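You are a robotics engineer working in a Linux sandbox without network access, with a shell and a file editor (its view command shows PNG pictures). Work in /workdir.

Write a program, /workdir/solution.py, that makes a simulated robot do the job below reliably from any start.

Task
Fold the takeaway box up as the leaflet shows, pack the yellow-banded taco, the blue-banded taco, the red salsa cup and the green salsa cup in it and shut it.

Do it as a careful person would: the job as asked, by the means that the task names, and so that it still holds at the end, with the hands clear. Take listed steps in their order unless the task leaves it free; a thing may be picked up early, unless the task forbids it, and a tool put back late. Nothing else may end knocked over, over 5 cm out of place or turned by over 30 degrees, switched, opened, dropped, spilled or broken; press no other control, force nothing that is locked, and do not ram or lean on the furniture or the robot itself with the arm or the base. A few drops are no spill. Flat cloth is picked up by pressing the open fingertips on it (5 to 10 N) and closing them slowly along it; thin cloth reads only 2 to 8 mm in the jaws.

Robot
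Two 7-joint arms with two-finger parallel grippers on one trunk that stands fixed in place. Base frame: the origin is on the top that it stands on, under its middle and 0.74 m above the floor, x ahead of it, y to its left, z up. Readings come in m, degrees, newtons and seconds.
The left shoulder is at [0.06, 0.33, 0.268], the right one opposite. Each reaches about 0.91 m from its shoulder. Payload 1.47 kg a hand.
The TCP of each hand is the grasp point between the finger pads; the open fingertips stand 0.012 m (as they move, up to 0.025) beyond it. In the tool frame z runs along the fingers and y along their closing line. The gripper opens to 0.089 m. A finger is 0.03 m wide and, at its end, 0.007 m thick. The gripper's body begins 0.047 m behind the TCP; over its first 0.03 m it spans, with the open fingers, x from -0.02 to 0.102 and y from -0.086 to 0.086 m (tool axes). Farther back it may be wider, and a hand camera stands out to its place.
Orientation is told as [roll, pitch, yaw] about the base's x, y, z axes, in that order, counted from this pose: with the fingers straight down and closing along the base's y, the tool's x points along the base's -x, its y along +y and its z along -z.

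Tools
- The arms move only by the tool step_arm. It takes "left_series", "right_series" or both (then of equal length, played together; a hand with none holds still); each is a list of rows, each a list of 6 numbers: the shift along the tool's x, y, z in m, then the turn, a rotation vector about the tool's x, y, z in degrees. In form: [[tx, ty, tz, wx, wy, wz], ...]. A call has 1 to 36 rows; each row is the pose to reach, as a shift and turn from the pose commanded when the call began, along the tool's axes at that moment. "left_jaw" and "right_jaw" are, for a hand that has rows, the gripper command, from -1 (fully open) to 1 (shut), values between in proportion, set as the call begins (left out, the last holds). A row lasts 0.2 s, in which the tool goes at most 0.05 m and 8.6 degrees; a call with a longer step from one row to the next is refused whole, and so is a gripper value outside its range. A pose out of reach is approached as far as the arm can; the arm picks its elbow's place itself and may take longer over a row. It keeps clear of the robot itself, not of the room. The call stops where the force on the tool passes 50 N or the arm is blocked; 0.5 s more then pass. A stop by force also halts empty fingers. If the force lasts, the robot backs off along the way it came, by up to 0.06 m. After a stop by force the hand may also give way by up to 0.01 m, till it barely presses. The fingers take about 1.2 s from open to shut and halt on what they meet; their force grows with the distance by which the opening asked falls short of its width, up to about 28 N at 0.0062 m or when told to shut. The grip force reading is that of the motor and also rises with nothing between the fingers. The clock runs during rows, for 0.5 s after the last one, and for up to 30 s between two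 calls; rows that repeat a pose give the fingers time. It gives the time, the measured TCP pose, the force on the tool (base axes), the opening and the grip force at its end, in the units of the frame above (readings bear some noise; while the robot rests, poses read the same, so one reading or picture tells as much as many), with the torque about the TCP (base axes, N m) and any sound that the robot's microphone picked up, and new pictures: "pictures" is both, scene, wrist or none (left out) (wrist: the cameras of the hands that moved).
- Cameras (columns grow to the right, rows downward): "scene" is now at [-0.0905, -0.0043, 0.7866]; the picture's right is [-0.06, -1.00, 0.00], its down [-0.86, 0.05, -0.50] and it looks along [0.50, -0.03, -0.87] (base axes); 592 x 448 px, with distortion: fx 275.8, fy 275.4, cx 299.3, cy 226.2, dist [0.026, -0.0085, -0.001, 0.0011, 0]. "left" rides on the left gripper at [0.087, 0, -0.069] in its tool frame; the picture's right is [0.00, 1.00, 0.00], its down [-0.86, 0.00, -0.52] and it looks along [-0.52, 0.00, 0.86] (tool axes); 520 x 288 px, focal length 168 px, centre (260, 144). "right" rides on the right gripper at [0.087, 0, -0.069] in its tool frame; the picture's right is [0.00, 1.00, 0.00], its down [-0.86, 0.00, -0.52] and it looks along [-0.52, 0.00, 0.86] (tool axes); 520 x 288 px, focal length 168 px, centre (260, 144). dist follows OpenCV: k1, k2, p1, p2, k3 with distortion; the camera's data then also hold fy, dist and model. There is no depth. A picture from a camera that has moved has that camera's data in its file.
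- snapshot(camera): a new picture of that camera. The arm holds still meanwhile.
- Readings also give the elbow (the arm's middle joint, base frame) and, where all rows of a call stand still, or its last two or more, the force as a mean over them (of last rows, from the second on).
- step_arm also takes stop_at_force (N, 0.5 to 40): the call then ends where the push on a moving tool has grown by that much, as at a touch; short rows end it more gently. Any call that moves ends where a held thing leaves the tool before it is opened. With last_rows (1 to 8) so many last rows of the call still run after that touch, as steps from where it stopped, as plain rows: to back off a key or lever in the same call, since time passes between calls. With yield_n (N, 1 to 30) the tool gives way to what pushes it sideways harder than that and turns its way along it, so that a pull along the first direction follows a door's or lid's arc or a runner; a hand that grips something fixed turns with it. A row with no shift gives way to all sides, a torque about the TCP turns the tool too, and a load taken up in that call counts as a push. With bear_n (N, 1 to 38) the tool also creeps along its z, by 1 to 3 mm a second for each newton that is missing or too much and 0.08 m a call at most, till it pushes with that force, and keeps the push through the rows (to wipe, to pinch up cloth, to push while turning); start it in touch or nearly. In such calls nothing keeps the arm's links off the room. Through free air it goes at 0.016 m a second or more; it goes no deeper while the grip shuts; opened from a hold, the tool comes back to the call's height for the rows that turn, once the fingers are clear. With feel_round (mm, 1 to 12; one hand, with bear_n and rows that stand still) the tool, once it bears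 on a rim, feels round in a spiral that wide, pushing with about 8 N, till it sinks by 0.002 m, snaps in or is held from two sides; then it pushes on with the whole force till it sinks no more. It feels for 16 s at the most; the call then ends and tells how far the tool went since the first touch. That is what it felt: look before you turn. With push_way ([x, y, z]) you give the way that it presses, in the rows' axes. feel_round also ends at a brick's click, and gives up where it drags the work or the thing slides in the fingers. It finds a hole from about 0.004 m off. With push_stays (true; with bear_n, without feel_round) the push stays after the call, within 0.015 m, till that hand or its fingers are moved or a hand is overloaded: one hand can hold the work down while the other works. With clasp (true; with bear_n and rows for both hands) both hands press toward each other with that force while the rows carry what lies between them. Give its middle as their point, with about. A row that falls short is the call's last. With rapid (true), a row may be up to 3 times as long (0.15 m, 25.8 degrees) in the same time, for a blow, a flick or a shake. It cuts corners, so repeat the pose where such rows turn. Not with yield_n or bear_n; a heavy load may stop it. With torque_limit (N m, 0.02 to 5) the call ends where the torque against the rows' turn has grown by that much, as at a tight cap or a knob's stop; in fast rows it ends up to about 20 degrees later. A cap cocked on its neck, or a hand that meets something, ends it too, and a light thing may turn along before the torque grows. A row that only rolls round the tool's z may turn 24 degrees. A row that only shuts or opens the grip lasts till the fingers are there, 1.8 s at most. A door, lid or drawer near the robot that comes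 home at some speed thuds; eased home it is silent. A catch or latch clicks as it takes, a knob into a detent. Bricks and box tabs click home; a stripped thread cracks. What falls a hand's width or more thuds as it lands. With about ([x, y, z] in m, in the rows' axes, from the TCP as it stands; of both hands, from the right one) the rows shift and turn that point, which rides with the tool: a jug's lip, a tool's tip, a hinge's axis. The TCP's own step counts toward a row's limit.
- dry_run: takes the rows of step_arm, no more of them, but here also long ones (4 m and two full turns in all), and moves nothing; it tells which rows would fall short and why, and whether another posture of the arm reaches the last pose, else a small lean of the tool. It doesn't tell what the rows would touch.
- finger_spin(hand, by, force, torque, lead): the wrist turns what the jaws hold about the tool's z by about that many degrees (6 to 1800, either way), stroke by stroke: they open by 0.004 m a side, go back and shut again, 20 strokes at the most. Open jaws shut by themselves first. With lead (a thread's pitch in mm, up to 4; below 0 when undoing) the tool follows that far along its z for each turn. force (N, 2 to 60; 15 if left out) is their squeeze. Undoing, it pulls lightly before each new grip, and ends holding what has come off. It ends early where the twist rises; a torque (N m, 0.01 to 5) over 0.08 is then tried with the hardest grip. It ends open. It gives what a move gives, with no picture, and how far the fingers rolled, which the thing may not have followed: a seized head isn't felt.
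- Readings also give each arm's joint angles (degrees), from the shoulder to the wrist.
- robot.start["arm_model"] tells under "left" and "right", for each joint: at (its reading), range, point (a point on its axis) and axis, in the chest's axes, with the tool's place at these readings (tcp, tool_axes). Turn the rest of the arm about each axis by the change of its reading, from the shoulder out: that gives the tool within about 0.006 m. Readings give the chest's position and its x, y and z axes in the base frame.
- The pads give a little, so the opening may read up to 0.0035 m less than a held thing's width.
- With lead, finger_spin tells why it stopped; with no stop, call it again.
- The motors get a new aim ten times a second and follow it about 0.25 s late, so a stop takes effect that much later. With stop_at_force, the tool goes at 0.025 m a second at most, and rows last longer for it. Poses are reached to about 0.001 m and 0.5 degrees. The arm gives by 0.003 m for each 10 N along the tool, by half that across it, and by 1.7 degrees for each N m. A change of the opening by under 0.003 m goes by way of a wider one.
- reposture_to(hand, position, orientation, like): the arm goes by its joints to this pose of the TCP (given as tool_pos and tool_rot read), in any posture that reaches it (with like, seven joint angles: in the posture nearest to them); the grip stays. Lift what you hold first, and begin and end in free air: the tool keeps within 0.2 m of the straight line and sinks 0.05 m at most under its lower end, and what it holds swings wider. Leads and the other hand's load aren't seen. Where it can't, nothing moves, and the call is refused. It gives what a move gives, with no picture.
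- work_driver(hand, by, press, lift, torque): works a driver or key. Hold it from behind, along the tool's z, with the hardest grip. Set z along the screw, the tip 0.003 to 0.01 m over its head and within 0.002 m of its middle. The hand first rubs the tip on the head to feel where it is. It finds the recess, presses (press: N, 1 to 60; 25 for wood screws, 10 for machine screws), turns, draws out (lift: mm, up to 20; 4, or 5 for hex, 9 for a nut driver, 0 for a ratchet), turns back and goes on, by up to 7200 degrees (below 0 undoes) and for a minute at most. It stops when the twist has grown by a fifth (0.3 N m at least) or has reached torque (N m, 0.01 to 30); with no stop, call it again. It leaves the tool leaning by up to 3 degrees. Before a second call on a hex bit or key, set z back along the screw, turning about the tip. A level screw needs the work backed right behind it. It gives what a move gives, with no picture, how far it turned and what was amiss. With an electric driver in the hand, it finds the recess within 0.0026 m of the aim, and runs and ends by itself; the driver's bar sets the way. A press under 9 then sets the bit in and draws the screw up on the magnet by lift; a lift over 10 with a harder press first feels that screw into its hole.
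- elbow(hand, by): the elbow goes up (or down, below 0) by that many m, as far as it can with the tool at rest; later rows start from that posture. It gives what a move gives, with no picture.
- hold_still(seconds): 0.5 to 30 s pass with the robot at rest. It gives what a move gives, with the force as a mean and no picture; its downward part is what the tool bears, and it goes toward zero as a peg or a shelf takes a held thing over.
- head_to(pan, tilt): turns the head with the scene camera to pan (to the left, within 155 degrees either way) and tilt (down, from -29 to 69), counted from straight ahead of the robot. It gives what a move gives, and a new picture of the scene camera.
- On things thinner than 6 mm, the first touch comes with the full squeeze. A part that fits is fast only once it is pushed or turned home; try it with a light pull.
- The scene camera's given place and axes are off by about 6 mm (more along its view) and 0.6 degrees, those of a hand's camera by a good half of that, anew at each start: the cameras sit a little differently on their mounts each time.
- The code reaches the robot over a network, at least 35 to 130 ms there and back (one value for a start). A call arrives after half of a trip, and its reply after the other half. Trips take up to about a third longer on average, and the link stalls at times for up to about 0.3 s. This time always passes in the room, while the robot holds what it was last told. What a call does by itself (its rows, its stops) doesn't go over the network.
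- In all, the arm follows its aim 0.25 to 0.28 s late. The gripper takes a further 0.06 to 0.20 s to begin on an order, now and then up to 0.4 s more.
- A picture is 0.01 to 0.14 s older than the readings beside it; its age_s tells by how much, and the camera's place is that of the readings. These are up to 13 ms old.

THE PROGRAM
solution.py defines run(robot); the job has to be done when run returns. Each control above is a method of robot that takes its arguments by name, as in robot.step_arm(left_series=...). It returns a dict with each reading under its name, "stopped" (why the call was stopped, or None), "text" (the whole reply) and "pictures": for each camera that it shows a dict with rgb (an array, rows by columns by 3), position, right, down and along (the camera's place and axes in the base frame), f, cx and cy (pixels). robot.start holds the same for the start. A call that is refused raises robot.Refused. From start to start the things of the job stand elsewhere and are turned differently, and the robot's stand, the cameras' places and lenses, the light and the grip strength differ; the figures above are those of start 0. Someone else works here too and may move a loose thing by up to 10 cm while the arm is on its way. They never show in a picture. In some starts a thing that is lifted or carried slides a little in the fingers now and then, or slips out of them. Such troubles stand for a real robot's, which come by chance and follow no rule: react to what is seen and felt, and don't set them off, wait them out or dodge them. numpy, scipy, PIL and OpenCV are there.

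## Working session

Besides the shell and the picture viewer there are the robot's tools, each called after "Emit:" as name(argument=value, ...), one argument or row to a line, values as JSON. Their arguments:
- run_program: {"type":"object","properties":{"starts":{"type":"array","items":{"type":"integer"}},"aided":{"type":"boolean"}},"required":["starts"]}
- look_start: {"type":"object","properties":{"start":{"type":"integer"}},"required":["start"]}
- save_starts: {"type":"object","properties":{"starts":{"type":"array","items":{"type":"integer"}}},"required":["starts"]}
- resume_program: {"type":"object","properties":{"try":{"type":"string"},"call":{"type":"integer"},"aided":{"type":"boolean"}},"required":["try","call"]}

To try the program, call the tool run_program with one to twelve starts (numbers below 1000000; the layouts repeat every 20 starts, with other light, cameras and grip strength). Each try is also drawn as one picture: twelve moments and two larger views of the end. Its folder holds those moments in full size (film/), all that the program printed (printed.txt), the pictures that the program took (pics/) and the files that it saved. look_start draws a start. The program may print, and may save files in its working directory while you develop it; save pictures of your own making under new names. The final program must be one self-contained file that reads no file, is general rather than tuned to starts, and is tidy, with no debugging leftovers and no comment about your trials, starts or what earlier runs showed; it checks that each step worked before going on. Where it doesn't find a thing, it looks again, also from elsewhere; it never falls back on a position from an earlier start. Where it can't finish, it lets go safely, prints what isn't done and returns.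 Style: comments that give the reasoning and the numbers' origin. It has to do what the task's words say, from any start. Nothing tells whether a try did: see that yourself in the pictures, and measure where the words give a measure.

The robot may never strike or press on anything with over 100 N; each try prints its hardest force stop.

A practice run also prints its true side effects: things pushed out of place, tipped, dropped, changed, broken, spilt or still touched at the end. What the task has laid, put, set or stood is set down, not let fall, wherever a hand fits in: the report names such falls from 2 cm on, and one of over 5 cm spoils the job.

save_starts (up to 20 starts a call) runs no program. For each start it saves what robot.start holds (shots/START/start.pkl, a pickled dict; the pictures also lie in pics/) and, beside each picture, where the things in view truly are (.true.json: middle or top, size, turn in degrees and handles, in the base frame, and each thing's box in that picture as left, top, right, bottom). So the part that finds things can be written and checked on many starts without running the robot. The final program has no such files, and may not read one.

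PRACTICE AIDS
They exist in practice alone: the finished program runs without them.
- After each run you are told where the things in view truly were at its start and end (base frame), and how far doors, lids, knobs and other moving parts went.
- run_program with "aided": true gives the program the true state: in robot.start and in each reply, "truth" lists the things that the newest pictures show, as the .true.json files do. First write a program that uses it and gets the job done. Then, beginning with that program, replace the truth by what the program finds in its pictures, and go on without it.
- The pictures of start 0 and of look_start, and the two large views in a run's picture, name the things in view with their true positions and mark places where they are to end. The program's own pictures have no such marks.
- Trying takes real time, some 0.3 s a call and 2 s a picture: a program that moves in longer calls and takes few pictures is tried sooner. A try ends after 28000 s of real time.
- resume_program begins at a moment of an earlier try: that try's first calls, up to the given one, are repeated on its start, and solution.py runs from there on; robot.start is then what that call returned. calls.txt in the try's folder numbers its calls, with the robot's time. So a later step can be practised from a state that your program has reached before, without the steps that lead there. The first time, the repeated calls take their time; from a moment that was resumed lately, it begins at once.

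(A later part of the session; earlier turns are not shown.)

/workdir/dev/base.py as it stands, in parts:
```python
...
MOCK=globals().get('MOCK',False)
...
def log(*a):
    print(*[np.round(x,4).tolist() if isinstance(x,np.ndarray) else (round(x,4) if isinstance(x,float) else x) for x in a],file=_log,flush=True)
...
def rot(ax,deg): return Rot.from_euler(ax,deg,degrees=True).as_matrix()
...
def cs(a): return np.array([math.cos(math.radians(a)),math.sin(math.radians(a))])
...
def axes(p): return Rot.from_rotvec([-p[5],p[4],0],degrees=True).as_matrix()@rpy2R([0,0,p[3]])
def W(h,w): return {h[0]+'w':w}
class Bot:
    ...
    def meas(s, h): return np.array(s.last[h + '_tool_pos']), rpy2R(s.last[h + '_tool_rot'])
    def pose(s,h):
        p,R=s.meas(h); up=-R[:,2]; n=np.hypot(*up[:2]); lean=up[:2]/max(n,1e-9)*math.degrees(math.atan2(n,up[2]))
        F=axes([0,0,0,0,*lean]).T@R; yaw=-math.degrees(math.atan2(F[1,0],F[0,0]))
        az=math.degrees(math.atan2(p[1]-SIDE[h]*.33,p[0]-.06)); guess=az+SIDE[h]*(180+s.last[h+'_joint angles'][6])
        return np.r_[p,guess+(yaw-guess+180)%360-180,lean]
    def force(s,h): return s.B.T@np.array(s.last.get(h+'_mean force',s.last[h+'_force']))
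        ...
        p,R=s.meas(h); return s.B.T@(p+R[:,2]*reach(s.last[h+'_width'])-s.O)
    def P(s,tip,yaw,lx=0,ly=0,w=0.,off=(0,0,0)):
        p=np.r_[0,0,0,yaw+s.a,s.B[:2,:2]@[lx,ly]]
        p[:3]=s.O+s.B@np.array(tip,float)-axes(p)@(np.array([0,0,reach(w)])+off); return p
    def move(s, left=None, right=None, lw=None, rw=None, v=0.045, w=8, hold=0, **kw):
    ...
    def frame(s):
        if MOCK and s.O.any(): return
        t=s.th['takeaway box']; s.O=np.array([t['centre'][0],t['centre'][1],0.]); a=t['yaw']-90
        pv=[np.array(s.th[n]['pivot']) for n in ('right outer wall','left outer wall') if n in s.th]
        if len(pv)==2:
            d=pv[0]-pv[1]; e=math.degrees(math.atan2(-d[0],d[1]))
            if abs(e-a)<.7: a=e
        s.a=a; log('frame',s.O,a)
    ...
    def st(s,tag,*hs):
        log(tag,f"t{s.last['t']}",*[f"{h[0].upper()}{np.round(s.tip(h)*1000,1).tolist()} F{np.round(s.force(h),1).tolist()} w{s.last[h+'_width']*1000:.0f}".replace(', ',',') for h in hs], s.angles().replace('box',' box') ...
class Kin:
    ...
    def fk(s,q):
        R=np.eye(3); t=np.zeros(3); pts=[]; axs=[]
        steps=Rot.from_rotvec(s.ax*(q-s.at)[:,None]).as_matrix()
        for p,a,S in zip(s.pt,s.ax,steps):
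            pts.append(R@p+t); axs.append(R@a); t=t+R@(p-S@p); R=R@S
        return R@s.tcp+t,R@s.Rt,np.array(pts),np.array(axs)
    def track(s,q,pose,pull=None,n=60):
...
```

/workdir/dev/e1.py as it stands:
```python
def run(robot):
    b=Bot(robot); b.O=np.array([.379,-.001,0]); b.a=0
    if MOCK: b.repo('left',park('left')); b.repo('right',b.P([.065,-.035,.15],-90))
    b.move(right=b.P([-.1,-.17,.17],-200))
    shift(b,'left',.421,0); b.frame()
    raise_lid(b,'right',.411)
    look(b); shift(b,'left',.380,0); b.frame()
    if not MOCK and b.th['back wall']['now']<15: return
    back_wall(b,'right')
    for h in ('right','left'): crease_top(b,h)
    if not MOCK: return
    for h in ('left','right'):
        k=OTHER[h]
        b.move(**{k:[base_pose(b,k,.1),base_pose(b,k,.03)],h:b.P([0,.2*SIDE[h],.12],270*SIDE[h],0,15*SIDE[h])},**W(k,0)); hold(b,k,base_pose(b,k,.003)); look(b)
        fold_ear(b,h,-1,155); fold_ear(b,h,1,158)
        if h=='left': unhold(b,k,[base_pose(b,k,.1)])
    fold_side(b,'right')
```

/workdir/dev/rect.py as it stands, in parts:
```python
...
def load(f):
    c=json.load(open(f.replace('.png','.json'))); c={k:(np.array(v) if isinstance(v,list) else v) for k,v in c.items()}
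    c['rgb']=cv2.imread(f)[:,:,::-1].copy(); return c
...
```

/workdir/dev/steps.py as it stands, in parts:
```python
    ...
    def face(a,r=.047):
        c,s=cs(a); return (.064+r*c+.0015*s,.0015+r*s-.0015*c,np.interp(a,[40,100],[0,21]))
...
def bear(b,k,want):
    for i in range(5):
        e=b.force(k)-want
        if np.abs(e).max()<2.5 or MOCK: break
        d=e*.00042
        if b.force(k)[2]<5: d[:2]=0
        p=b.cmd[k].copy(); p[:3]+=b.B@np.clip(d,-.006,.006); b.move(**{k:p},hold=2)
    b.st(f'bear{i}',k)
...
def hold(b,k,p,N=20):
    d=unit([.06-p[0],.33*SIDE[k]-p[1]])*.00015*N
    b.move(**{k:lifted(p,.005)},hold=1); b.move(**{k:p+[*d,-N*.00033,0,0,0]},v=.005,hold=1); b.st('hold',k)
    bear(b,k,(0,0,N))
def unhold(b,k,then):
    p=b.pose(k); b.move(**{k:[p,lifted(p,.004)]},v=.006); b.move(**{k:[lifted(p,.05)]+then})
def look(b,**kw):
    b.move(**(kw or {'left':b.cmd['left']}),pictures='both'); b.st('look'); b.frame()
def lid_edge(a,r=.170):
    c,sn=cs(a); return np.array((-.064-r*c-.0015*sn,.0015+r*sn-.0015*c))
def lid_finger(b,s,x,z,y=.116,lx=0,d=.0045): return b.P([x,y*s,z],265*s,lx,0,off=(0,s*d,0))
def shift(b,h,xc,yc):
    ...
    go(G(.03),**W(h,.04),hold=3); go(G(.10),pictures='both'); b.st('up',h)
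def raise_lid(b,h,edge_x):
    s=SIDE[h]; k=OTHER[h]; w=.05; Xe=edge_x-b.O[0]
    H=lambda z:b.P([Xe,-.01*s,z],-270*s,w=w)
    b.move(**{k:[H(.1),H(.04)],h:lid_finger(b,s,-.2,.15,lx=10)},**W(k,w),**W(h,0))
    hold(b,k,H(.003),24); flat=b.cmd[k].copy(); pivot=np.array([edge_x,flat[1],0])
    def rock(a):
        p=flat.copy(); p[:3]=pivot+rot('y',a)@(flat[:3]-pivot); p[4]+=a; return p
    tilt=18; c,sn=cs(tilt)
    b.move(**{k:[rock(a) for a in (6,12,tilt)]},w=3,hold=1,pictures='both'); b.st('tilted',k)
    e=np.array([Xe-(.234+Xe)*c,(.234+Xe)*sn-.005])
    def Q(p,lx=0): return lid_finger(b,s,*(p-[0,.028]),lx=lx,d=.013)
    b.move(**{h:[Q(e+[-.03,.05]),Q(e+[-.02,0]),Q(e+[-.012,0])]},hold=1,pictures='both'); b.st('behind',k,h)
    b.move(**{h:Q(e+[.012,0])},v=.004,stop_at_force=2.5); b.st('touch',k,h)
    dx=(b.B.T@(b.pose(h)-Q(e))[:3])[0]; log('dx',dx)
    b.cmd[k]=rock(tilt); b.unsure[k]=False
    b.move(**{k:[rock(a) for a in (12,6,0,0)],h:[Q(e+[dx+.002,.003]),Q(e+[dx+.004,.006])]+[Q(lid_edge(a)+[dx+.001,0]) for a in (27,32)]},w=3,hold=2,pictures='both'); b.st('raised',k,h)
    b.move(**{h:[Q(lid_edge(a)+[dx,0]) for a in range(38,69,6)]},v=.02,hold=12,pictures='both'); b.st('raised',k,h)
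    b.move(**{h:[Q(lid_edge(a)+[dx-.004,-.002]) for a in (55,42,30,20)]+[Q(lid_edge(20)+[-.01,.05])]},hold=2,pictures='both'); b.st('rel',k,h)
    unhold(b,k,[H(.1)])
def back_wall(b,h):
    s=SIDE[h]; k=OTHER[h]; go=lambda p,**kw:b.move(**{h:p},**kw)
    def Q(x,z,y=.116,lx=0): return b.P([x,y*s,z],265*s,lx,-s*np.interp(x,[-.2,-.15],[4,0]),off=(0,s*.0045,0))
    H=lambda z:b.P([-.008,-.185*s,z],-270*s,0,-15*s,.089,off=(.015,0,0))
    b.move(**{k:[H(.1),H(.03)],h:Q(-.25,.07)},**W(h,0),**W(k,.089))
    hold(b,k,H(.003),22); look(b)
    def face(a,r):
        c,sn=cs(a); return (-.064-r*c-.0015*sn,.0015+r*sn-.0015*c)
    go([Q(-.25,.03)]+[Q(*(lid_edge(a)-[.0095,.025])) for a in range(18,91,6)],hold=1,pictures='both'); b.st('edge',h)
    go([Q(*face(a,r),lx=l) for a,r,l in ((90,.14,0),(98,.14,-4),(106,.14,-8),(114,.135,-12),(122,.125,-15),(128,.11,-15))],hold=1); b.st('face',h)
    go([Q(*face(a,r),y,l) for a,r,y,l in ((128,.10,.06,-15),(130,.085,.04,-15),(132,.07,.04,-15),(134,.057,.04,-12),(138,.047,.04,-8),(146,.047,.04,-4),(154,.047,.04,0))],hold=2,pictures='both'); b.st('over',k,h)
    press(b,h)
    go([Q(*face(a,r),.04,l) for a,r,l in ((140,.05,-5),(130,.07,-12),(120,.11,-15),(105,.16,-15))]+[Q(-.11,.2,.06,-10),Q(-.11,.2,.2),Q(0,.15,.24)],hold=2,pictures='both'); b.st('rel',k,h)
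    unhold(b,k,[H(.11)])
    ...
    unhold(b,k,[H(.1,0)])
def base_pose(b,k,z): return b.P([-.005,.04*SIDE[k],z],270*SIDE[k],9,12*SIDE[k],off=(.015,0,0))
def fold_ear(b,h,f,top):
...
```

Emit:
resume_program(
  try="035_start9",
  call=27,
  aided=true,
)

```text
start 9: the program ran to its end; ended at 117 s after 27 calls; force stops 0; side effects: none; picture: runs/040_start9/film.png
truly, at the start (base frame, m): takeaway box middle [0.252, 0.03, 0.002], turned 53.0 degrees; yellow-banded taco middle [0.269, -0.341, 0.014], turned 116.0 degrees; takeaway box inside top [0.248, 0.032, 0.003], turned 53.0 degrees; blue-banded taco middle [0.076, -0.187, 0.014], turned 151.0 degrees; red salsa cup middle [0.239, 0.415, 0.015], turned 137.0 degrees; green salsa cup middle [0.327, 0.348, 0.015], turned 154.0 degrees; takeaway box front wall middle [0.326, -0.026, 0.002], turned to 0.0 degrees (shut 90.0, open 0.0); takeaway box right front ear middle [0.399, 0.074, 0.002], turned to -0.0 degrees (shut 90.0, open 0.0); takeaway box right inner wall middle [0.367, 0.183, 0.002], turned to 0.0 degrees (shut 90.0, open 0.0); takeaway box left front ear middle [0.251, -0.124, 0.002], turned to -0.0 degrees (shut 90.0, open 0.0); takeaway box right wall top middle [0.348, 0.158, 0.002], turned to 0.0 degrees (shut 90.0, open 0.0); takeaway box right outer wall middle [0.328, 0.132, 0.002], turned to 0.0 degrees (shut 90.0, open 0.0); takeaway box right back ear middle [0.252, 0.184, 0.002], turned to 0.0 degrees (shut 90.0, open 0.0); takeaway box right lid wing middle [0.168, 0.228, 0.002], turned to 0.0 degrees (shut 90.0, open 0.0); takeaway box left outer wall middle [0.175, -0.072, 0.002], turned to 0.0 degrees (shut 90.0, open 0.0); takeaway box left wall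 top middle [0.156, -0.098, 0.002], turned to 0.0 degrees (shut 90.0, open 0.0)
truly, at the end (base frame, m): takeaway box middle [0.389, -0.001, 0.002], turned 90.0 degrees; takeaway box inside top [0.385, -0.001, 0.003], turned 90.0 degrees; blue-banded taco middle [0.076, -0.187, 0.014], turned 151.0 degrees; red salsa cup middle [0.239, 0.415, 0.015], turned 137.0 degrees; green salsa cup middle [0.327, 0.348, 0.015], turned 154.0 degrees; takeaway box front wall middle [0.453, -0.001, 0.03], turned to 91.7 degrees (shut 90.0, open 0.0); takeaway box left lid wing middle [0.203, -0.109, 0.003], turned to 1.0 degrees (shut 90.0, open 0.0); takeaway box right front ear middle [0.469, 0.117, 0.029], turned to -36.3 degrees (shut 90.0, open 0.0); takeaway box lid middle [0.205, -0.001, 0.002], turned to -0.1 degrees (shut 90.0, open 0.0); takeaway box left back ear middle [0.298, -0.124, 0.003], turned to 0.1 degrees (shut 90.0, open 0.0); takeaway box tuck flap middle [0.117, -0.001, 0.002], turned to -0.2 degrees (shut 90.0, open 0.0); takeaway box left front ear middle [0.47, -0.119, 0.029], turned to -36.3 degrees (shut 90.0, open 0.0); takeaway box right outer wall middle [0.389, 0.127, 0.002], turned to 0.1 degrees (shut 90.0, open 0.0); takeaway box back wall middle [0.296, -0.001, 0.002], turned to -0.9 degrees (shut 90.0, open 0.0); takeaway box right wall top middle [0.389, 0.159, 0.002], turned to -0.0 degrees (shut 90.0, open 0.0); takeaway box left outer wall middle [0.389, -0.128, 0.002], turned to 0.0 degrees (shut 90.0, open 0.0)
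truly, parts that move: takeaway box front wall turns from 90 (shut) to 0 (open) degrees: 0 at the start, 0 to 91.7 on the way, 91.7 at the end; takeaway box right front ear turns from 90 (shut) to 0 (open) degrees: -0 at the start, -36.3 to -0 on the way, -36.3 at the end; takeaway box right inner wall turns from 90 (shut) to 0 (open) degrees: 0 at the start, 0 to 0 on the way, -0 at the end; takeaway box left front ear turns from 90 (shut) to 0 (open) degrees: -0 at the start, -36.3 to -0 on the way, -36.3 at the end; takeaway box right wall top turns from 90 (shut) to 0 (open) degrees: 0 at the start, 0 to 0 on the way, -0 at the end; takeaway box right outer wall turns from 90 (shut) to 0 (open) degrees: 0 at the start, 0 to 0.2 on the way, 0.1 at the end; takeaway box right back ear turns from 90 (shut) to 0 (open) degrees: 0 at the start, 0 to 0 on the way, 0 at the end; takeaway box right lid wing turns from 90 (shut) to 0 (open) degrees: 0 at the start, 0 to 0 on the way, 0 at the end
```

```bash
cd /workdir; cat $(ls -d runs/* | tail -1)/log.txt | cut -c1-230
```

```text
pinch t76.1 L[67.0,20.5,29.3] F[-0.0,0.0,0.2] w3 
up t80.6 L[65.7,21.3,102.3] F[0.3,-0.6,0.4] w40 FW=90 FE-=-36 FE+=-36 box=[(0.424,0.001,0.002,90.0,0)]
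frame [0.424, 0.001, 0.0] 0.2923
hold t86.4 L[-12.3,11.9,2.7] F[-2.3,0.1,12.6] w58 
bear2 t88.8 L[-12.6,11.8,2.8] F[-1.7,1.9,23.2] w51 
tilted t90.8 L[-13.2,11.8,1.3] F[6.0,-1.3,13.9] w50 BW=-1 FW=90 FE-=-36 FE+=-36 box=[(0.423,0.001,-0.004,90.0,18)]
behind t93.2 L[-13.3,12.0,1.4] F[6.3,-0.3,12.4] w50 R[-249.8,-114.8,35.7] F[0.7,0.7,1.0] w0 BW=-1 FW=90 FE-=-36 FE+=-36 box=[(0.423,0.001,-0.004,90.0,18)]
   !! ["stopped in row 5 (right hand): the force on the tool changed by as much as was asked; the commanded pose now lies on the row's line, as far along as the tool got"]
touch t94.8 L[-13.4,12.1,1.5] F[-0.1,0.3,2.2] w49 R[-236.0,-115.3,35.0] F[-0.1,-0.2,0.5] w0 
dx 0.0001
raised t97.2 L[-10.9,11.2,3.7] F[-3.1,1.9,12.2] w52 R[-221.6,-117.6,63.0] F[-1.7,-1.8,-0.6] w0 BW=11 FW=90 LW-=4 L=9 FE+=-36 box=[(0.431,0.002,-0.002,92.0,7)]
raised t101.5 L[-9.4,11.0,2.6] F[-0.2,1.4,9.5] w49 R[-142.8,-117.8,131.4] F[-0.1,-0.1,0.2] w0 FW=90 FE-=-36 LW-=1 FE+=-36 box=[(0.432,0.002,0.001,92.0,0)]
rel t103.7 L[-9.5,10.9,2.6] F[-0.3,1.3,9.6] w49 R[-247.8,-116.4,81.2] F[-0.2,-0.5,0.4] w0 FW=90 FE-=-36 LW-=1 FE+=-36 box=[(0.432,0.002,0.001,92.0,0)]
look t107.9 FW=90 FE-=-36 LW-=1 FE+=-36 box=[(0.432,0.002,0.001,92.0,0)]
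frame [0.432, 0.002, 0.0] 1.7534
pinch t112.7 L[75.1,17.2,39.2] F[0.0,0.1,0.1] w2 
up t117.2 L[71.6,16.6,108.4] F[-1.1,0.7,-0.6] w40 BW=-1 FW=92 FE-=-36 LW-=1 FE+=-36 box=[(0.389,-0.001,0.002,90.0,1)]
frame [0.389, -0.001, 0.0] -0.0
```

```bash
cd /workdir; python - <<'EOF'
s=open('dev/steps.py').read()
i=s.index('def raise_lid'); j=s.index('def back_wall')
s=s[:i]+'''def raise_lid(b,h,edge_x):
    s=SIDE[h]; k=OTHER[h]; w=.05; Xe=edge_x-b.O[0]
    H=lambda z:b.P([Xe,-.01*s,z],-270*s,w=w)
    b.move(**{k:[H(.1),H(.04)],h:lid_finger(b,s,-.2,.15,lx=10)},**W(k,w),**W(h,0))
    hold(b,k,H(.003),26); pivot=np.array([edge_x,b.cmd[k][1],0])
    def rock(a):
        p=b.cmd[k].copy(); p[:3]=pivot+rot('y',a)@(p[:3]-pivot); p[4]+=a; return p
    tilt=18; c,sn=cs(tilt)
    b.move(**{k:[rock(a) for a in (6,12,tilt)]},w=3,hold=2,pictures='both'); b.st('tilted',k)
    bear(b,k,28*np.array([sn,0,c]))
    e=np.array([Xe-(.234+Xe)*c,(.234+Xe)*sn-.005])
    def Q(p,lx=0): return lid_finger(b,s,*(p-[0,.030]),lx=lx,d=.013)
    b.move(**{h:[Q(e+[-.03,.05]),Q(e+[-.02,0]),Q(e+[-.008,0])]},hold=1,pictures='both'); b.st('behind',k,h)
    for dx in np.arange(-.004,.012,.002):
        b.move(**{h:Q(e+[dx,0])},hold=2); b.st('touch',k,h)
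        if b.force(h)[0]<-1.2: break
    b.move(**{k:[rock(a) for a in (-6,-12,-tilt,-tilt)],h:[Q(e+[dx+.001,.003]),Q(e+[dx+.003,.006])]+[Q(lid_edge(a)+[dx,0]) for a in (27,32)]},w=3,hold=2,pictures='both'); b.st('raised',k,h)
    b.move(**{h:[Q(lid_edge(a)+[dx-.001,0]) for a in range(38,69,6)]},v=.02,hold=12,pictures='both'); b.st('raised',k,h)
    b.move(**{h:[Q(lid_edge(a)+[dx-.005,-.002]) for a in (55,42,30,20)]+[Q(lid_edge(20)+[-.01,.05])]},hold=2,pictures='both'); b.st('rel',k,h)
    unhold(b,k,[H(.1)])
'''+s[j:]
open('dev/steps.py','w').write(s)
s=open('dev/e1.py').read()
s=s.replace(".421,0",".415,0").replace(".411)",".406)").replace(".380,0",".376,0")
open('dev/e1.py','w').write(s)
EOF
cat dev/base.py dev/steps.py dev/e1.py > solution.py; python dev/mock.py 9 solution.py -v | grep BAD | grep -v "{'jl': -\?[0-9]*}" | cut -c1-250
```

```text
93 t=202 fold_side:264 BAD {'hh': 8} ('r', [0.392, -0.077, 0.054], [54, 13, -19, 133, 14, 43, 25])
```

Emit:
resume_program(
  try="035_start9",
  call=27,
  aided=true,
)

```text
start 9: the program ran to its end; ended at 125 s after 33 calls; force stops 0; side effects: none; picture: runs/041_start9/film.png
truly, at the start (base frame, m): takeaway box middle [0.252, 0.03, 0.002], turned 53.0 degrees; yellow-banded taco middle [0.269, -0.341, 0.014], turned 116.0 degrees; takeaway box inside top [0.248, 0.032, 0.003], turned 53.0 degrees; blue-banded taco middle [0.076, -0.187, 0.014], turned 151.0 degrees; red salsa cup middle [0.239, 0.415, 0.015], turned 137.0 degrees; green salsa cup middle [0.327, 0.348, 0.015], turned 154.0 degrees; takeaway box front wall middle [0.326, -0.026, 0.002], turned to 0.0 degrees (shut 90.0, open 0.0); takeaway box right front ear middle [0.399, 0.074, 0.002], turned to -0.0 degrees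 (shut 90.0, open 0.0); takeaway box right inner wall middle [0.367, 0.183, 0.002], turned to 0.0 degrees (shut 90.0, open 0.0); takeaway box left front ear middle [0.251, -0.124, 0.002], turned to -0.0 degrees (shut 90.0, open 0.0); takeaway box right wall top middle [0.348, 0.158, 0.002], turned to 0.0 degrees (shut 90.0, open 0.0); takeaway box right outer wall middle [0.328, 0.132, 0.002], turned to 0.0 degrees (shut 90.0, open 0.0); takeaway box right back ear middle [0.252, 0.184, 0.002], turned to 0.0 degrees (shut 90.0, open 0.0); takeaway box right lid wing middle [0.168, 0.228, 0.002], turned to 0.0 degrees (shut 90.0, open 0.0); takeaway box left outer wall middle [0.175, -0.072, 0.002], turned to 0.0 degrees (shut 90.0, open 0.0); takeaway box left wall top middle [0.156, -0.098, 0.002], turned to 0.0 degrees (shut 90.0, open 0.0)
truly, at the end (base frame, m): takeaway box middle [0.379, 0.001, 0.002], turned 90.0 degrees; takeaway box inside top [0.375, 0.001, 0.003], turned 90.0 degrees; blue-banded taco middle [0.076, -0.187, 0.014], turned 151.0 degrees; red salsa cup middle [0.239, 0.415, 0.015], turned 137.0 degrees; green salsa cup middle [0.327, 0.348, 0.015], turned 154.0 degrees; takeaway box left lid wing middle [0.195, -0.108, 0.018], turned to -0.5 degrees (shut 90.0, open 0.0); takeaway box front wall middle [0.443, 0.001, 0.03], turned to 90.5 degrees (shut 90.0, open 0.0); takeaway box right front ear middle [0.459, 0.119, 0.029], turned to -36.3 degrees (shut 90.0, open 0.0); takeaway box tuck flap middle [0.111, 0.0, 0.04], turned to 0.0 degrees (shut 90.0, open 0.0); takeaway box lid middle [0.196, 0.0, 0.017], turned to 15.5 degrees (shut 90.0, open 0.0); takeaway box left back ear middle [0.287, -0.123, 0.002], turned to 0.1 degrees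 (shut 90.0, open 0.0); takeaway box left front ear middle [0.46, -0.117, 0.029], turned to -36.3 degrees (shut 90.0, open 0.0); takeaway box right outer wall middle [0.378, 0.128, 0.002], turned to 0.1 degrees (shut 90.0, open 0.0); takeaway box back wall middle [0.285, 0.0, 0.002], turned to -1.3 degrees (shut 90.0, open 0.0); takeaway box right wall top middle [0.378, 0.161, 0.002], turned to -0.0 degrees (shut 90.0, open 0.0); takeaway box left outer wall middle [0.379, -0.127, 0.002], turned to 0.1 degrees (shut 90.0, open 0.0)
truly, parts that move: takeaway box front wall turns from 90 (shut) to 0 (open) degrees: 0 at the start, 0 to 90.8 on the way, 90.5 at the end; takeaway box right front ear turns from 90 (shut) to 0 (open) degrees: -0 at the start, -36.3 to -0 on the way, -36.3 at the end; takeaway box right inner wall turns from 90 (shut) to 0 (open) degrees: 0 at the start, 0 to 0 on the way, -0 at the end; takeaway box left front ear turns from 90 (shut) to 0 (open) degrees: -0 at the start, -36.3 to -0 on the way, -36.3 at the end; takeaway box right wall top turns from 90 (shut) to 0 (open) degrees: 0 at the start, 0 to 0 on the way, -0 at the end; takeaway box right outer wall turns from 90 (shut) to 0 (open) degrees: 0 at the start, 0 to 0.1 on the way, 0.1 at the end; takeaway box right back ear turns from 90 (shut) to 0 (open) degrees: 0 at the start, 0 to 0 on the way, 0 at the end; takeaway box right lid wing turns from 90 (shut) to 0 (open) degrees: 0 at the start, 0 to 0 on the way, 0 at the end
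```

```bash
cd /workdir; cat $(ls -d runs/* | tail -1)/log.txt | cut -c1-230
```

```text
pinch t76.1 L[67.1,20.7,28.9] F[-0.0,0.0,0.3] w3 
up t80.8 L[66.2,21.1,101.9] F[-0.6,-0.4,1.0] w40 FW=90 FE-=-36 FE+=-36 box=[(0.418,0.001,0.002,90.0,0)]
frame [0.418, 0.001, 0.0] 0.2908
hold t86.5 L[-13.2,11.3,3.0] F[-5.6,2.4,18.8] w44 
bear3 t90.0 L[-13.5,11.3,2.0] F[-1.8,1.0,24.8] w52 
tilted t92.2 L[-13.7,11.4,2.5] F[4.9,-3.5,17.3] w51 BW=-1 FW=90 FE-=-36 FE+=-36 box=[(0.418,0.0,-0.003,90.0,19)]
bear3 t96.3 L[-9.6,11.4,0.8] F[9.0,0.3,25.4] w52 
behind t98.8 L[-9.6,11.4,0.7] F[8.9,1.7,25.1] w52 R[-246.5,-115.6,34.5] F[-0.9,-0.5,0.7] w0 BW=-1 FW=90 FE-=-36 FE+=-36 box=[(0.419,0.0,-0.002,90.0,13)]
touch t100.1 L[-9.6,11.4,0.7] F[8.5,0.6,25.7] w52 R[-242.2,-115.2,34.3] F[0.1,-0.2,-0.0] w0 
touch t101.2 L[-9.7,11.4,0.7] F[8.7,0.3,25.3] w52 R[-240.3,-115.3,34.2] F[0.2,0.1,-0.4] w0 
touch t102.4 L[-9.6,11.4,0.7] F[8.5,0.5,25.4] w52 R[-239.8,-115.7,34.1] F[-5.9,-0.2,1.6] w0 
raised t104.8 L[-12.6,11.2,1.4] F[-5.4,6.7,38.0] w54 R[-225.8,-117.8,58.8] F[-8.3,-3.3,2.1] w0 BW=14 FW=90 LW-=7 L=16 FE+=-36 box=[(0.42,0.0,0.001,91.0,0)]
raised t109.1 L[-11.8,11.5,-7.0] F[2.2,0.4,21.6] w52 R[-144.6,-116.9,127.9] F[-1.4,-0.4,-0.7] w0 BW=8 FW=90 LW-=4 L=44 FE+=-36 box=[(0.42,0.0,-0.005,91.0,24)]
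rel t111.3 L[-11.7,11.4,-7.8] F[2.0,-0.2,17.6] w52 R[-250.1,-114.9,77.7] F[-0.4,-0.0,0.3] w0 BW=-6 FW=90 FE-=-36 L=15 FE+=-36 box=[(0.42,0.0,-0.006,91.0,26)]
   !! ['stopped in row 4 (left hand): the held thing left the tool; the commanded pose is now the measured one']
look t115.1 BW=-2 FW=90 FE-=-36 L=16 FE+=-36 box=[(0.422,0.0,0.001,91.0,1)]
frame [0.422, 0.0, 0.0] 1.1632
pinch t120.0 L[64.9,18.8,31.3] F[-0.2,-0.0,0.0] w3 
up t124.7 L[65.0,19.8,102.5] F[0.4,-0.4,0.1] w40 BW=-1 FW=90 FE-=-36 L=16 FE+=-36 box=[(0.379,0.001,0.002,90.0,1)]
frame [0.379, 0.001, 0.0] 0.2908
```

```bash
cd /workdir; python - <<'EOF'
s=open('dev/steps.py').read()
i=s.index('def raise_lid'); j=s.index('def back_wall')
s=s[:i]+'''def raise_lid(b,h,edge_x,yc):
    s=SIDE[h]; k=OTHER[h]
    G=lambda z,x=0:b.P([.0645+x,.035*s,z],-90*s)
    b.move(**{k:G(.09)},**W(k,.04)); b.move(**{k:G(.015)},hold=1); b.move(**{k:G(.015)},**W(k,0),hold=5); b.st('pinch',k)
    O0=b.O.copy(); a0=b.a; path=[]
    for f in np.linspace(0,1,9)[1:]:
        b.O=O0+(np.array([edge_x,yc,0])-O0)*f; b.a=a0*(1-f); path.append(G(.015))
    b.move(**{k:path},v=.015)
    tilt=18; c,sn=cs(tilt)
    b.move(**{k:[G(.015-.064*sn,.064*(c-1))]},v=.01,hold=1,pictures='both'); b.st('tilted',k)
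    e=np.array([-.234*c,.234*sn-.005])
    def Q(p,lx=10): 
        q=p-.028*np.array([cs(lx)[1],cs(lx)[0]]); return lid_finger(b,s,*q,lx=lx,d=.013)
    b.move(**{h:[Q(e+[.03,.1]),Q(e+[-.02,.06]),Q(e+[-.018,0]),Q(e+[-.012,0])]},**W(h,0),hold=1,pictures='both'); b.st('behind',k,h)
    b.move(**{h:Q(e+[.014,0])},v=.004,stop_at_force=3); b.st('touch',k,h)
    dx=(b.B.T@(b.pose(h)-Q(e))[:3])[0]; log('dx',dx)
    b.unsure[k]=False
    b.move(**{k:[G(.015-.032*sn),G(.015)],h:[Q(e+[dx+.003,.003])]+[Q(lid_edge(a)+[dx+.003,0],np.interp(a,[20,60],[10,18])) for a in (27,34,41,48)]},v=.012,hold=8,pictures='both'); b.st('raised',k,h)
    away=Q(lid_edge(20)+[-.01,.06])
    b.move(**{h:[Q(lid_edge(a)+[dx-.004,-.003]) for a in (38,28,20)]+[away]},hold=2,pictures='both'); b.st('rel',k,h)
    b.O[0]=edge_x-.03; b.move(**{k:G(.015),h:Q(lid_edge(20)+[.03,.1])},v=.015,hold=1)
    b.move(**{k:G(.015)},**W(k,.04),hold=3); b.move(**{k:G(.1)})
def bent_edge(bw,l):
    return np.array([-.064,.0015])+[-1,1]*(.0585*cs(bw)+.1115*cs(bw+l))
'''+s[j:]
s=s.replace("""    go([Q(-.25,.03)]+[Q(*(lid_edge(a)-[.0095,.025])) for a in range(18,91,6)],hold=1,pictures='both'); b.st('edge',h)""",
"""    go([Q(-.25,.012)]+[Q(*(bent_edge(a,l)-[.0085,.027])) for a,l in ((0,18),(3,24),(7,30),(14,33))],v=.02,hold=1,pictures='both'); b.st('edge',k,h)
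    go([Q(*(bent_edge(a,33)-[.0095,.027])) for a in range(20,69,6)],v=.03,hold=1,pictures='both'); b.st('edge',k,h)""")
s=s.replace(".04*SIDE[k],z],270*SIDE[k],9,12*SIDE[k]",".047*SIDE[k],z],270*SIDE[k],9,14*SIDE[k]").replace("off=(.015,0,0))\ndef fold_ear","off=(0,0,0))\ndef fold_ear").replace("b.P([-.005,.047*SIDE[k],z]","b.P([-.005,.047*SIDE[k],z+.0036]")
open('dev/steps.py','w').write(s)
s=open('dev/e1.py').read()
i=s.index("    shift(b,'left',.415"); j=s.index("    if not MOCK and b.th")
s=s[:i]+"    raise_lid(b,'right',.406,0)\n"+s[j:]
s=s.replace("b.th['back wall']['now']<15","b.th['lid']['now']<12")
open('dev/e1.py','w').write(s)
EOF
cat dev/e1.py; cat dev/base.py dev/steps.py dev/e1.py > solution.py; python dev/mock.py 9 solution.py -v | grep BAD | grep -v "{'jl': -\?[0-9]*}" | cut -c1-250
```

```text
def run(robot):
    b=Bot(robot); b.O=np.array([.379,-.001,0]); b.a=0
    if MOCK: b.repo('left',park('left')); b.repo('right',b.P([.065,-.035,.15],-90))
    b.move(right=b.P([-.1,-.17,.17],-200))
    raise_lid(b,'right',.406,0)
    if not MOCK and b.th['lid']['now']<12: return
    back_wall(b,'right')
    for h in ('right','left'): crease_top(b,h)
    if not MOCK: return
    for h in ('left','right'):
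        k=OTHER[h]
        b.move(**{k:[base_pose(b,k,.1),base_pose(b,k,.03)],h:b.P([0,.2*SIDE[h],.12],270*SIDE[h],0,15*SIDE[h])},**W(k,0)); hold(b,k,base_pose(b,k,.003)); look(b)
        fold_ear(b,h,-1,155); fold_ear(b,h,1,158)
        if h=='left': unhold(b,k,[base_pose(b,k,.1)])
    fold_side(b,'right')
```

Emit:
resume_program(
  try="035_start9",
  call=27,
  aided=true,
)

```text
start 9: the program ran to its end; ended at 182 s after 52 calls; force stops 2, the hardest at 61 N; side effects: none; picture: runs/042_start9/film.png
truly, at the start (base frame, m): takeaway box middle [0.252, 0.03, 0.002], turned 53.0 degrees; yellow-banded taco middle [0.269, -0.341, 0.014], turned 116.0 degrees; takeaway box inside top [0.248, 0.032, 0.003], turned 53.0 degrees; blue-banded taco middle [0.076, -0.187, 0.014], turned 151.0 degrees; red salsa cup middle [0.239, 0.415, 0.015], turned 137.0 degrees; green salsa cup middle [0.327, 0.348, 0.015], turned 154.0 degrees; takeaway box front wall middle [0.326, -0.026, 0.002], turned to 0.0 degrees (shut 90.0, open 0.0); takeaway box right front ear middle [0.399, 0.074, 0.002], turned to -0.0 degrees (shut 90.0, open 0.0); takeaway box right inner wall middle [0.367, 0.183, 0.002], turned to 0.0 degrees (shut 90.0, open 0.0); takeaway box left front ear middle [0.251, -0.124, 0.002], turned to -0.0 degrees (shut 90.0, open 0.0); takeaway box right wall top middle [0.348, 0.158, 0.002], turned to 0.0 degrees (shut 90.0, open 0.0); takeaway box right outer wall middle [0.328, 0.132, 0.002], turned to 0.0 degrees (shut 90.0, open 0.0); takeaway box right back ear middle [0.252, 0.184, 0.002], turned to 0.0 degrees (shut 90.0, open 0.0); takeaway box right lid wing middle [0.168, 0.228, 0.002], turned to 0.0 degrees (shut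 90.0, open 0.0); takeaway box left outer wall middle [0.175, -0.072, 0.002], turned to 0.0 degrees (shut 90.0, open 0.0); takeaway box left wall top middle [0.156, -0.098, 0.002], turned to 0.0 degrees (shut 90.0, open 0.0)
truly, at the end (base frame, m): takeaway box middle [0.329, -0.13, 0.002], turned 93.0 degrees; yellow-banded taco middle [0.261, -0.346, 0.014], turned 114.0 degrees; takeaway box inside top [0.325, -0.13, 0.003], turned 93.0 degrees; blue-banded taco middle [0.076, -0.187, 0.014], turned 151.0 degrees; red salsa cup middle [0.239, 0.415, 0.015], turned 137.0 degrees; green salsa cup middle [0.327, 0.348, 0.015], turned 154.0 degrees; takeaway box tuck flap middle [0.276, -0.133, 0.171], turned to -19.6 degrees (shut 90.0, open 0.0); takeaway box lid middle [0.245, -0.135, 0.09], turned to 82.8 degrees (shut 90.0, open 0.0); takeaway box front wall middle [0.399, -0.126, 0.03], turned to 78.7 degrees (shut 90.0, open 0.0); takeaway box left lid wing middle [0.252, -0.243, 0.091], turned to -0.8 degrees (shut 90.0, open 0.0); takeaway box back wall middle [0.241, -0.135, 0.018], turned to 33.9 degrees (shut 90.0, open 0.0); takeaway box right inner wall middle [0.318, 0.061, 0.002], turned to -0.1 degrees (shut 90.0, open 0.0); takeaway box right lid wing middle [0.239, -0.027, 0.091], turned to -0.8 degrees (shut 90.0, open 0.0); takeaway box right wall top middle [0.32, 0.03, 0.002], turned to 0.1 degrees (shut 90.0, open 0.0); takeaway box right front ear middle [0.405, -0.005, 0.026], turned to -28.8 degrees (shut 90.0, open 0.0); takeaway box left outer wall middle [0.337, -0.257, 0.002], turned to 0.0 degrees (shut 90.0, open 0.0)
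truly, parts that move: takeaway box front wall turns from 90 (shut) to 0 (open) degrees: 0 at the start, 0 to 106.3 on the way, 78.7 at the end; takeaway box right front ear turns from 90 (shut) to 0 (open) degrees: -0 at the start, -36.3 to -0 on the way, -28.8 at the end; takeaway box right inner wall turns from 90 (shut) to 0 (open) degrees: 0 at the start, -0.1 to 0.7 on the way, -0.1 at the end; takeaway box left front ear turns from 90 (shut) to 0 (open) degrees: -0 at the start, -36.3 to -0 on the way, -36.2 at the end; takeaway box right wall top turns from 90 (shut) to 0 (open) degrees: 0 at the start, -0.6 to 0.1 on the way, 0.1 at the end; takeaway box right outer wall turns from 90 (shut) to 0 (open) degrees: 0 at the start, -0.3 to 0.1 on the way, -0 at the end; takeaway box right back ear turns from 90 (shut) to 0 (open) degrees: 0 at the start, 0 to 0 on the way, 0 at the end; takeaway box right lid wing turns from 90 (shut) to 0 (open) degrees: 0 at the start, -9.6 to 0 on the way, -0.8 at the end
```

```bash
cd /workdir; cat $(ls -d runs/* | tail -1)/log.txt | cut -c1-230
```

```text
pinch t74.6 L[67.2,-34.4,13.8] F[-0.1,0.0,0.2] w3 
tilted t78.2 L[63.8,-33.8,-5.2] F[0.1,0.6,2.4] w3 BW=-1 FW=106 FE-=-36 FE+=-36 box=[(0.408,0.001,0.001,90.0,17)]
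behind t81.8 L[63.7,-33.8,-4.8] F[0.3,0.7,0.8] w3 R[-252.9,-115.5,42.7] F[0.4,0.1,1.3] w0 BW=-1 FW=106 FE-=-36 FE+=-36 box=[(0.408,0.001,0.001,90.0,16)]
   !! ["stopped in row 7 (right hand): the force on the tool changed by as much as was asked; the commanded pose now lies on the row's line, as far along as the tool got"]
touch t83.7 L[65.5,-32.4,-4.9] F[0.7,-0.2,0.5] w3 R[-236.5,-115.6,42.0] F[-0.6,0.1,-0.5] w0 
dx 0.0037
raised t87.5 L[66.3,-33.3,13.7] F[3.2,0.5,-0.1] w3 R[-193.3,-117.3,103.2] F[-3.1,-0.8,1.5] w0 BW=13 FW=94 FE-=-36 LW-=9 L=40 FE+=-36 box=[(0.408,0.001,0.005,90.0,3)]
rel t89.5 L[64.2,-34.3,13.9] F[0.0,-0.0,0.0] w3 R[-252.7,-117.0,94.5] F[-0.5,-0.6,0.8] w0 BW=-1 FW=90 FE-=-36 LW-=1 L=15 FE+=-36 box=[(0.406,0.001,0.002,90.0,0)]
hold t101.9 L[-8.2,170.4,6.6] F[-1.8,-0.5,19.4] w89 
bear1 t103.1 L[-8.3,170.4,6.5] F[-2.3,0.5,23.4] w89 
look t103.9 FW=90 LW-=1 L=15 FE+=-36 box=[(0.377,0.001,0.002,90.0,0)]
frame [0.377, 0.001, 0.0] -0.0
edge t107.2 L[-8.8,169.6,6.5] F[-1.6,0.7,23.7] w89 R[-211.9,-118.5,69.6] F[-2.5,-1.8,-0.4] w0 LW-=5 L=35 FE+=-36 IW+=1 box=[(0.379,0.001,0.002,90.0,0)]
edge t109.8 L[-8.8,169.5,6.5] F[-1.3,-0.5,23.4] w89 R[-80.0,-117.6,138.0] F[-0.9,-0.3,-0.1] w0 LW-=6 L=54 FE+=-36 IW+=1 WT+=-1 box=[(0.38,0.001,0.002,91.0,0)]
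face t111.8 R[-1.6,-115.7,88.0] F[-0.1,0.3,2.4] w0 
over t114.4 L[-8.9,169.5,6.4] F[-1.8,0.2,22.9] w89 R[-22.7,-39.1,29.9] F[2.5,-4.3,14.8] w0 BW=62 LW-=-5 L=139 IW+=1 LW+=-5 WT+=-1 TF=-38 box=[(0.379,0.001,0.002,91.0,0)]
press t114.4 R[-22.7,-39.1,29.9] F[2.5,-4.3,14.8] w0 BW=62 LW-=-5 L=139 IW+=1 LW+=-5 WT+=-1 TF=-38 box=[(0.379,0.001,0.002,91.0,0)]
held t127.8 R[-23.4,-39.2,29.1] F[1.5,-3.2,13.1] w0 BW=61 LW-=-10 L=140 IW+=1 LW+=-10 WT+=-1 TF=-38 box=[(0.379,0.001,0.002,91.0,0)]
rel t131.8 L[-9.0,169.5,6.4] F[-1.8,0.6,22.8] w89 R[-5.6,-241.6,150.2] F[0.8,0.2,-0.3] w0 BW=37 FW=75 LW-=-1 FE+=-36 IW+=1 LW+=-1 WT+=-1 box=[(0.379,0.001,0.002,90.0,0)]
hold t140.4 L[1.3,-118.3,22.2] F[-4.7,5.3,40.9] w0 
bear4 t145.1 L[0.7,-118.1,22.7] F[2.4,-1.3,17.5] w0 
look t145.9 BW=33 FW=78 FE-=-36 L=125 FE+=-28 LW+=-1 TF=-19 box=[(0.328,-0.131,0.002,94.0,0)]
frame [0.328, -0.131, 0.0] 4.3764
   !! ['stopped in row 9 (right hand): the force on the tool passed its limit at 60 N (the readings are from after the stop); the commanded pose is now the measured one']
under t148.1 L[50.2,9.8,23.2] F[-1.4,-0.6,2.0] w0 R[69.0,-229.6,1.8] F[-0.9,-1.0,4.7] w0 FW=78 FE-=-36 L=124 FE+=-28 LW+=-1 TF=-19 box=[(0.328,-0.132,0.002,95.0,0)]
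creased t154.3 L[51.2,10.6,23.6] F[0.5,1.0,3.4] w0 R[47.4,-148.0,45.2] F[0.2,-0.0,0.0] w0 FW=79 FE-=-36 LW-=-1 L=125 FE+=-29 LW+=-1 TF=-20 box=[(0.328,-0.129,0.002,93.0,0)]
rel t156.7 L[51.1,10.4,23.6] F[0.9,0.3,3.5] w0 R[59.1,-248.2,77.5] F[-0.3,0.0,1.1] w0 BW=32 FW=79 FE-=-36 L=125 FE+=-29 LW+=-1 WT+=-1 TF=-20 box=[(0.328,-0.129,0.002,93.0,0)]
hold t164.2 R[-4.9,115.1,5.5] F[-4.2,0.0,16.4] w0 
bear3 t167.8 R[-4.9,115.2,5.3] F[-0.7,-0.2,17.4] w0 
look t168.6 BW=34 FW=79 L=83 FE+=-29 IW+=1 LW+=-1 TF=-20 box=[(0.328,-0.129,0.002,93.0,0)]
frame [0.328, -0.129, 0.0] 2.9207
   !! ['stopped in row 6 (left hand): the force on the tool passed its limit at 61 N (the readings are from after the stop); the commanded pose is now the measured one']
under t170.3 R[-7.5,113.0,6.8] F[-1.3,-0.4,4.3] w0 L[57.8,247.8,7.0] F[-0.9,1.3,4.0] w0 BW=34 FW=79 L=83 FE+=-29 IW+=1 LW+=-1 TF=-20 box=[(0.328,-0.129,0.002,93.0,0)]
creased t176.7 R[-7.3,113.0,6.8] F[-0.9,-0.9,4.1] w0 L[46.9,147.7,44.6] F[0.1,0.1,0.0] w0 BW=34 FW=79 L=83 FE+=-29 LW+=-1 TF=-20 box=[(0.329,-0.13,0.002,93.0,0)]
rel t179.1 R[-7.3,113.1,6.8] F[-0.3,-0.9,3.8] w0 L[61.5,249.0,79.6] F[-0.1,0.1,0.6] w0 BW=34 FW=79 L=83 FE+=-29 LW+=-1 TF=-20 box=[(0.329,-0.13,0.002,93.0,0)]
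```

```bash
cd /workdir; cat > /tmp/ik.py <<'EOF'
import sys,pickle,os,numpy as np
src=open('/workdir/dev/base.py').read(); S=pickle.load(open('/workdir/shots/9/start.pkl','rb'))
os.chdir('/tmp'); exec(src)
K=Kin(S,'right'); print(np.degrees(K.lo).round(),np.degrees(K.hi).round())
rng=np.random.default_rng(0)
def sols(p,R):
    out=[]
    for i in range(60):
        q=K.track(rng.uniform(K.lo,K.hi)*.8,(p,R),n=100); q=(q+np.pi)%(2*np.pi)-np.pi
        P,RR,pts,_=K.fk(q)
        if np.linalg.norm(P-p)<1e-3 and np.abs(RR-R).max()<.01:
            out.append((np.degrees(np.minimum(q-K.lo,K.hi-q)).min(),np.degrees(q).round().astype(int).tolist(),pts[3].round(2).tolist()))
    return sorted(out,reverse=True)[:3]
for x in (.29,.24):
  for yaw in (0,180):
    for spin in (0,35,60,90):
        R=rot('y',spin)@axes([0,0,0,yaw,0,-78]); p=np.array([x,-.125,.075])-R[:,2]*.0245
        print(x,yaw,spin,[(round(a),b,c) for a,b,c in sols(p,R)])
EOF
python /tmp/ik.py
```

```text
[-175. -116. -175.   -3. -175.  -95. -175.] [175. 118. 175. 181. 175. 178. 175.]
0.29 0 0 [(35, [-47, 56, 20, 146, -118, -53, -99], [0.26, -0.51, 0.39]), (20, [64, 44, -69, 161, 93, 118, 92], [0.2, -0.16, 0.47]), (20, [52, 29, -60, 161, 87, 103, 92], [0.2, -0.23, 0.51])]
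0.29 0 35 [(42, [-49, 61, 27, 137, -131, -53, -50], [0.26, -0.52, 0.37]), (38, [-55, 65, 32, 136, -137, -49, -43], [0.25, -0.55, 0.35]), (29, [-61, 69, 39, 134, -146, -45, -34], [0.23, -0.57, 0.33])]
0.29 0 60 [(38, [-47, 66, 27, 131, -135, -57, -22], [0.27, -0.52, 0.35]), (33, [-53, 69, 33, 130, -142, -53, -14], [0.26, -0.54, 0.33]), (33, [-39, 62, 21, 132, -128, -62, -28], [0.29, -0.49, 0.36])]
0.29 0 90 [(29, [94, -67, -124, 152, 18, 50, -140], [0.12, -0.61, 0.35]), (29, [-89, 70, 56, 152, 13, 49, -136], [0.11, -0.61, 0.34]), (29, [-89, 70, 56, 152, 13, 49, -136], [0.11, -0.61, 0.34])]
0.29 180 0 [(31, [-69, 69, 40, 141, -144, -37, 107], [0.19, -0.59, 0.34]), (28, [-71, 70, 41, 141, -147, -36, 110], [0.19, -0.59, 0.33]), (25, [-23, 52, 2, 148, -106, -70, 71], [0.3, -0.43, 0.41])]
0.29 180 35 [(27, [-122, -45, 116, 154, 86, 120, -55], [0.22, -0.17, 0.46]), (27, [51, 37, -58, 154, 83, 111, -54], [0.22, -0.2, 0.48]), (27, [44, 32, -52, 154, 81, 105, -53], [0.22, -0.23, 0.5])]
0.29 180 60 [(33, [60, 61, -65, 148, 89, 136, -34], [0.24, -0.12, 0.39]), (33, [63, 68, -68, 148, 92, 144, -34], [0.23, -0.1, 0.36]), (32, [46, 42, -53, 149, 81, 117, -32], [0.24, -0.2, 0.46])]
0.29 180 90 [(37, [-132, -56, 126, 144, 83, 132, -8], [0.27, -0.17, 0.41]), (37, [46, 53, -52, 144, 82, 129, -7], [0.27, -0.18, 0.42]), (37, [39, 48, -47, 144, 79, 122, -6], [0.27, -0.21, 0.44])]
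0.24 0 0 [(24, [-26, 53, -1, 157, -108, -67, -120], [0.3, -0.45, 0.4]), (24, [-21, 53, -4, 157, -106, -70, -121], [0.31, -0.43, 0.4]), (16, [122, -59, -159, 153, -126, -45, -103], [0.22, -0.55, 0.38])]
0.24 0 35 [(20, [70, 63, -71, 161, 91, 138, 118], [0.2, -0.09, 0.39]), (20, [68, 56, -69, 161, 88, 131, 119], [0.2, -0.11, 0.42]), (20, [65, 51, -68, 161, 86, 126, 119], [0.21, -0.13, 0.44])]
0.24 0 60 [(25, [-111, -73, 112, 156, 90, 149, 138], [0.21, -0.08, 0.34]), (25, [-121, -53, 118, 156, 83, 128, 140], [0.23, -0.14, 0.43]), (25, [-122, -51, 118, 156, 82, 127, 140], [0.23, -0.15, 0.43])]
0.24 0 90 [(37, [-48, 71, 23, 135, -138, -57, 1], [0.27, -0.54, 0.32]), (29, [-56, 75, 30, 134, -146, -53, 10], [0.25, -0.56, 0.3]), (22, [-112, 88, 47, 159, -28, 52, -110], [-0.02, -0.62, 0.24])]
0.24 180 0 [(25, [-35, 54, 5, 156, -111, -61, 63], [0.28, -0.48, 0.4]), (23, [-77, 70, 37, 149, -152, -33, 107], [0.16, -0.61, 0.33]), (13, [-116, -36, 111, 168, 88, 111, -93], [0.19, -0.18, 0.5])]
0.24 180 35 [(29, [115, -67, -146, 143, -146, -42, 138], [0.21, -0.58, 0.34]), (24, [112, -70, -143, 142, -151, -40, 144], [0.2, -0.59, 0.33]), (21, [-15, 54, -5, 150, -110, -74, 101], [0.32, -0.4, 0.4])]
0.24 180 60 [(26, [-26, 59, 5, 144, -119, -69, 133], [0.31, -0.45, 0.38]), (25, [-118, -58, 116, 156, 85, 134, -41], [0.23, -0.12, 0.4]), (24, [-131, -41, 125, 157, 79, 116, -38], [0.23, -0.2, 0.47])]
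0.24 180 90 [(30, [47, 52, -52, 151, 79, 127, -14], [0.26, -0.17, 0.42]), (28, [20, 35, -30, 153, 71, 105, -9], [0.26, -0.28, 0.48]), (28, [11, 32, -22, 153, 69, 100, -7], [0.26, -0.31, 0.49])]
```

```bash
cd /workdir; python - <<'EOF'
s=open('dev/steps.py').read()
i=s.index('def raise_lid'); j=s.index('def back_wall')
s=s[:i]+'''def crease_back(b,h,xc,yc):
    s=SIDE[h]; k=OTHER[h]; go=lambda p,**kw:b.move(**{h:p},**kw)
    def G(a,z=.025):
        c,sn=cs(a); lean=.42*a; cl,sl=cs(lean)
        return b.P([-.064+.1285*c-z*sl,.045*s,.128*sn+z*cl],90*s,-lean,0)
    go(G(0,.09),**W(h,.04)); go(G(0),hold=1); go(G(0),**W(h,0),hold=5); b.st('pinch',h)
    O0=b.O.copy(); a0=b.a; path=[]
    for f in np.linspace(0,1,9)[1:]:
        b.O=O0+(np.array([xc,yc,0])-O0)*f; b.a=a0*(1-f); path.append(G(0))
    go(path,v=.015)
    H=lambda z:b.P([-.1,-.05*s,z+.004],-270*s,0,-16*s)
    b.move(**{k:[H(.12),H(.03)]},**W(k,0)); hold(b,k,H(.003),16)
    go([G(a) for a in range(6,31,6)],hold=1,pictures='both'); b.st('lift',k,h)
    go([G(a) for a in range(36,61,6)],hold=12,pictures='both'); b.st('lift',k,h)
    go([G(a) for a in range(50,19,-10)],hold=1,pictures='both'); b.st('back',k,h)
    unhold(b,k,[b.P([-.06,-.2*s,.16],-265*s)])
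    go([G(a) for a in (12,6,0)],hold=1,pictures='both'); b.st('down',k,h)
    go(G(0),**W(h,.04),hold=3); go(G(0,.1),pictures='both'); b.st('up',h)
'''+s[j:]
i=s.index("    go([Q(-.25,.012)]"); j=s.index("    go([Q(*face(a,r),lx=l)")
s=s[:i]+"    go([Q(-.25,.03)]+[Q(*(lid_edge(a)-[.0095,.025])) for a in range(18,91,6)],hold=1,pictures='both'); b.st('edge',h)\n"+s[j:]
s=s.replace("h:Q(-.25,.07)},**W(h,0),**W(k,.089))","h:[Q(-.22,.17,.15),Q(-.255,.07)]},**W(h,0),**W(k,.089))")
s=s.replace("def look(b,**kw):\n    b.move(**(kw or {'left':b.cmd['left']}),pictures='both'); b.st('look'); b.frame()",
"def look(b,**kw):\n    O=b.O.copy(); b.move(**(kw or {'left':b.cmd['left']}),pictures='both'); b.st('look'); b.frame(); assert np.linalg.norm(O-b.O)<.02")
s=s.replace("    bear(b,k,(0,0,N))\n","    assert MOCK or b.meas(k)[0][2]<p[2]+.005\n    bear(b,k,(0,0,N))\n")
open('dev/steps.py','w').write(s)
s=open('dev/e1.py').read()
s=s.replace("raise_lid(b,'right',.406,0)","crease_back(b,'left',.376,0)").replace("b.th['lid']['now']<12","b.th['back wall']['now']<15")
s=s.replace("b.move(right=b.P([-.1,-.17,.17],-200))","b.move(right=b.P([-.05,-.19,.17],-250))")
s=s.replace("def run(robot):\n","def run(robot):\n    try: run2(robot)\n    except AssertionError:\n        import traceback; log(traceback.format_exc()[-300:])\ndef run2(robot):\n")
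open('dev/e1.py','w').write(s)
EOF
cat dev/base.py dev/steps.py dev/e1.py > solution.py; python dev/mock.py 9 solution.py -v | grep BAD | grep -v "{'jl': -\?[0-9]*}" | cut -c1-250
```

```text
12 t=28 crease_back:209 BAD {'hh': 10} ('l', [0.355, 0.045, 0.155], [33, -15, 17, 150, -30, 30, -16])
```

```bash
cd /workdir; sed -i 's/.128\*sn+z\*cl\],90\*s,-lean,0)/.128*sn+z*cl],270*s,-lean,0)/' dev/steps.py; cat dev/base.py dev/steps.py dev/e1.py > solution.py; python dev/mock.py 9 solution.py -v | grep BAD | grep -v "{'jl': -\?[0-9]*}" | cut -c1-250
```

```text
(no output)
```

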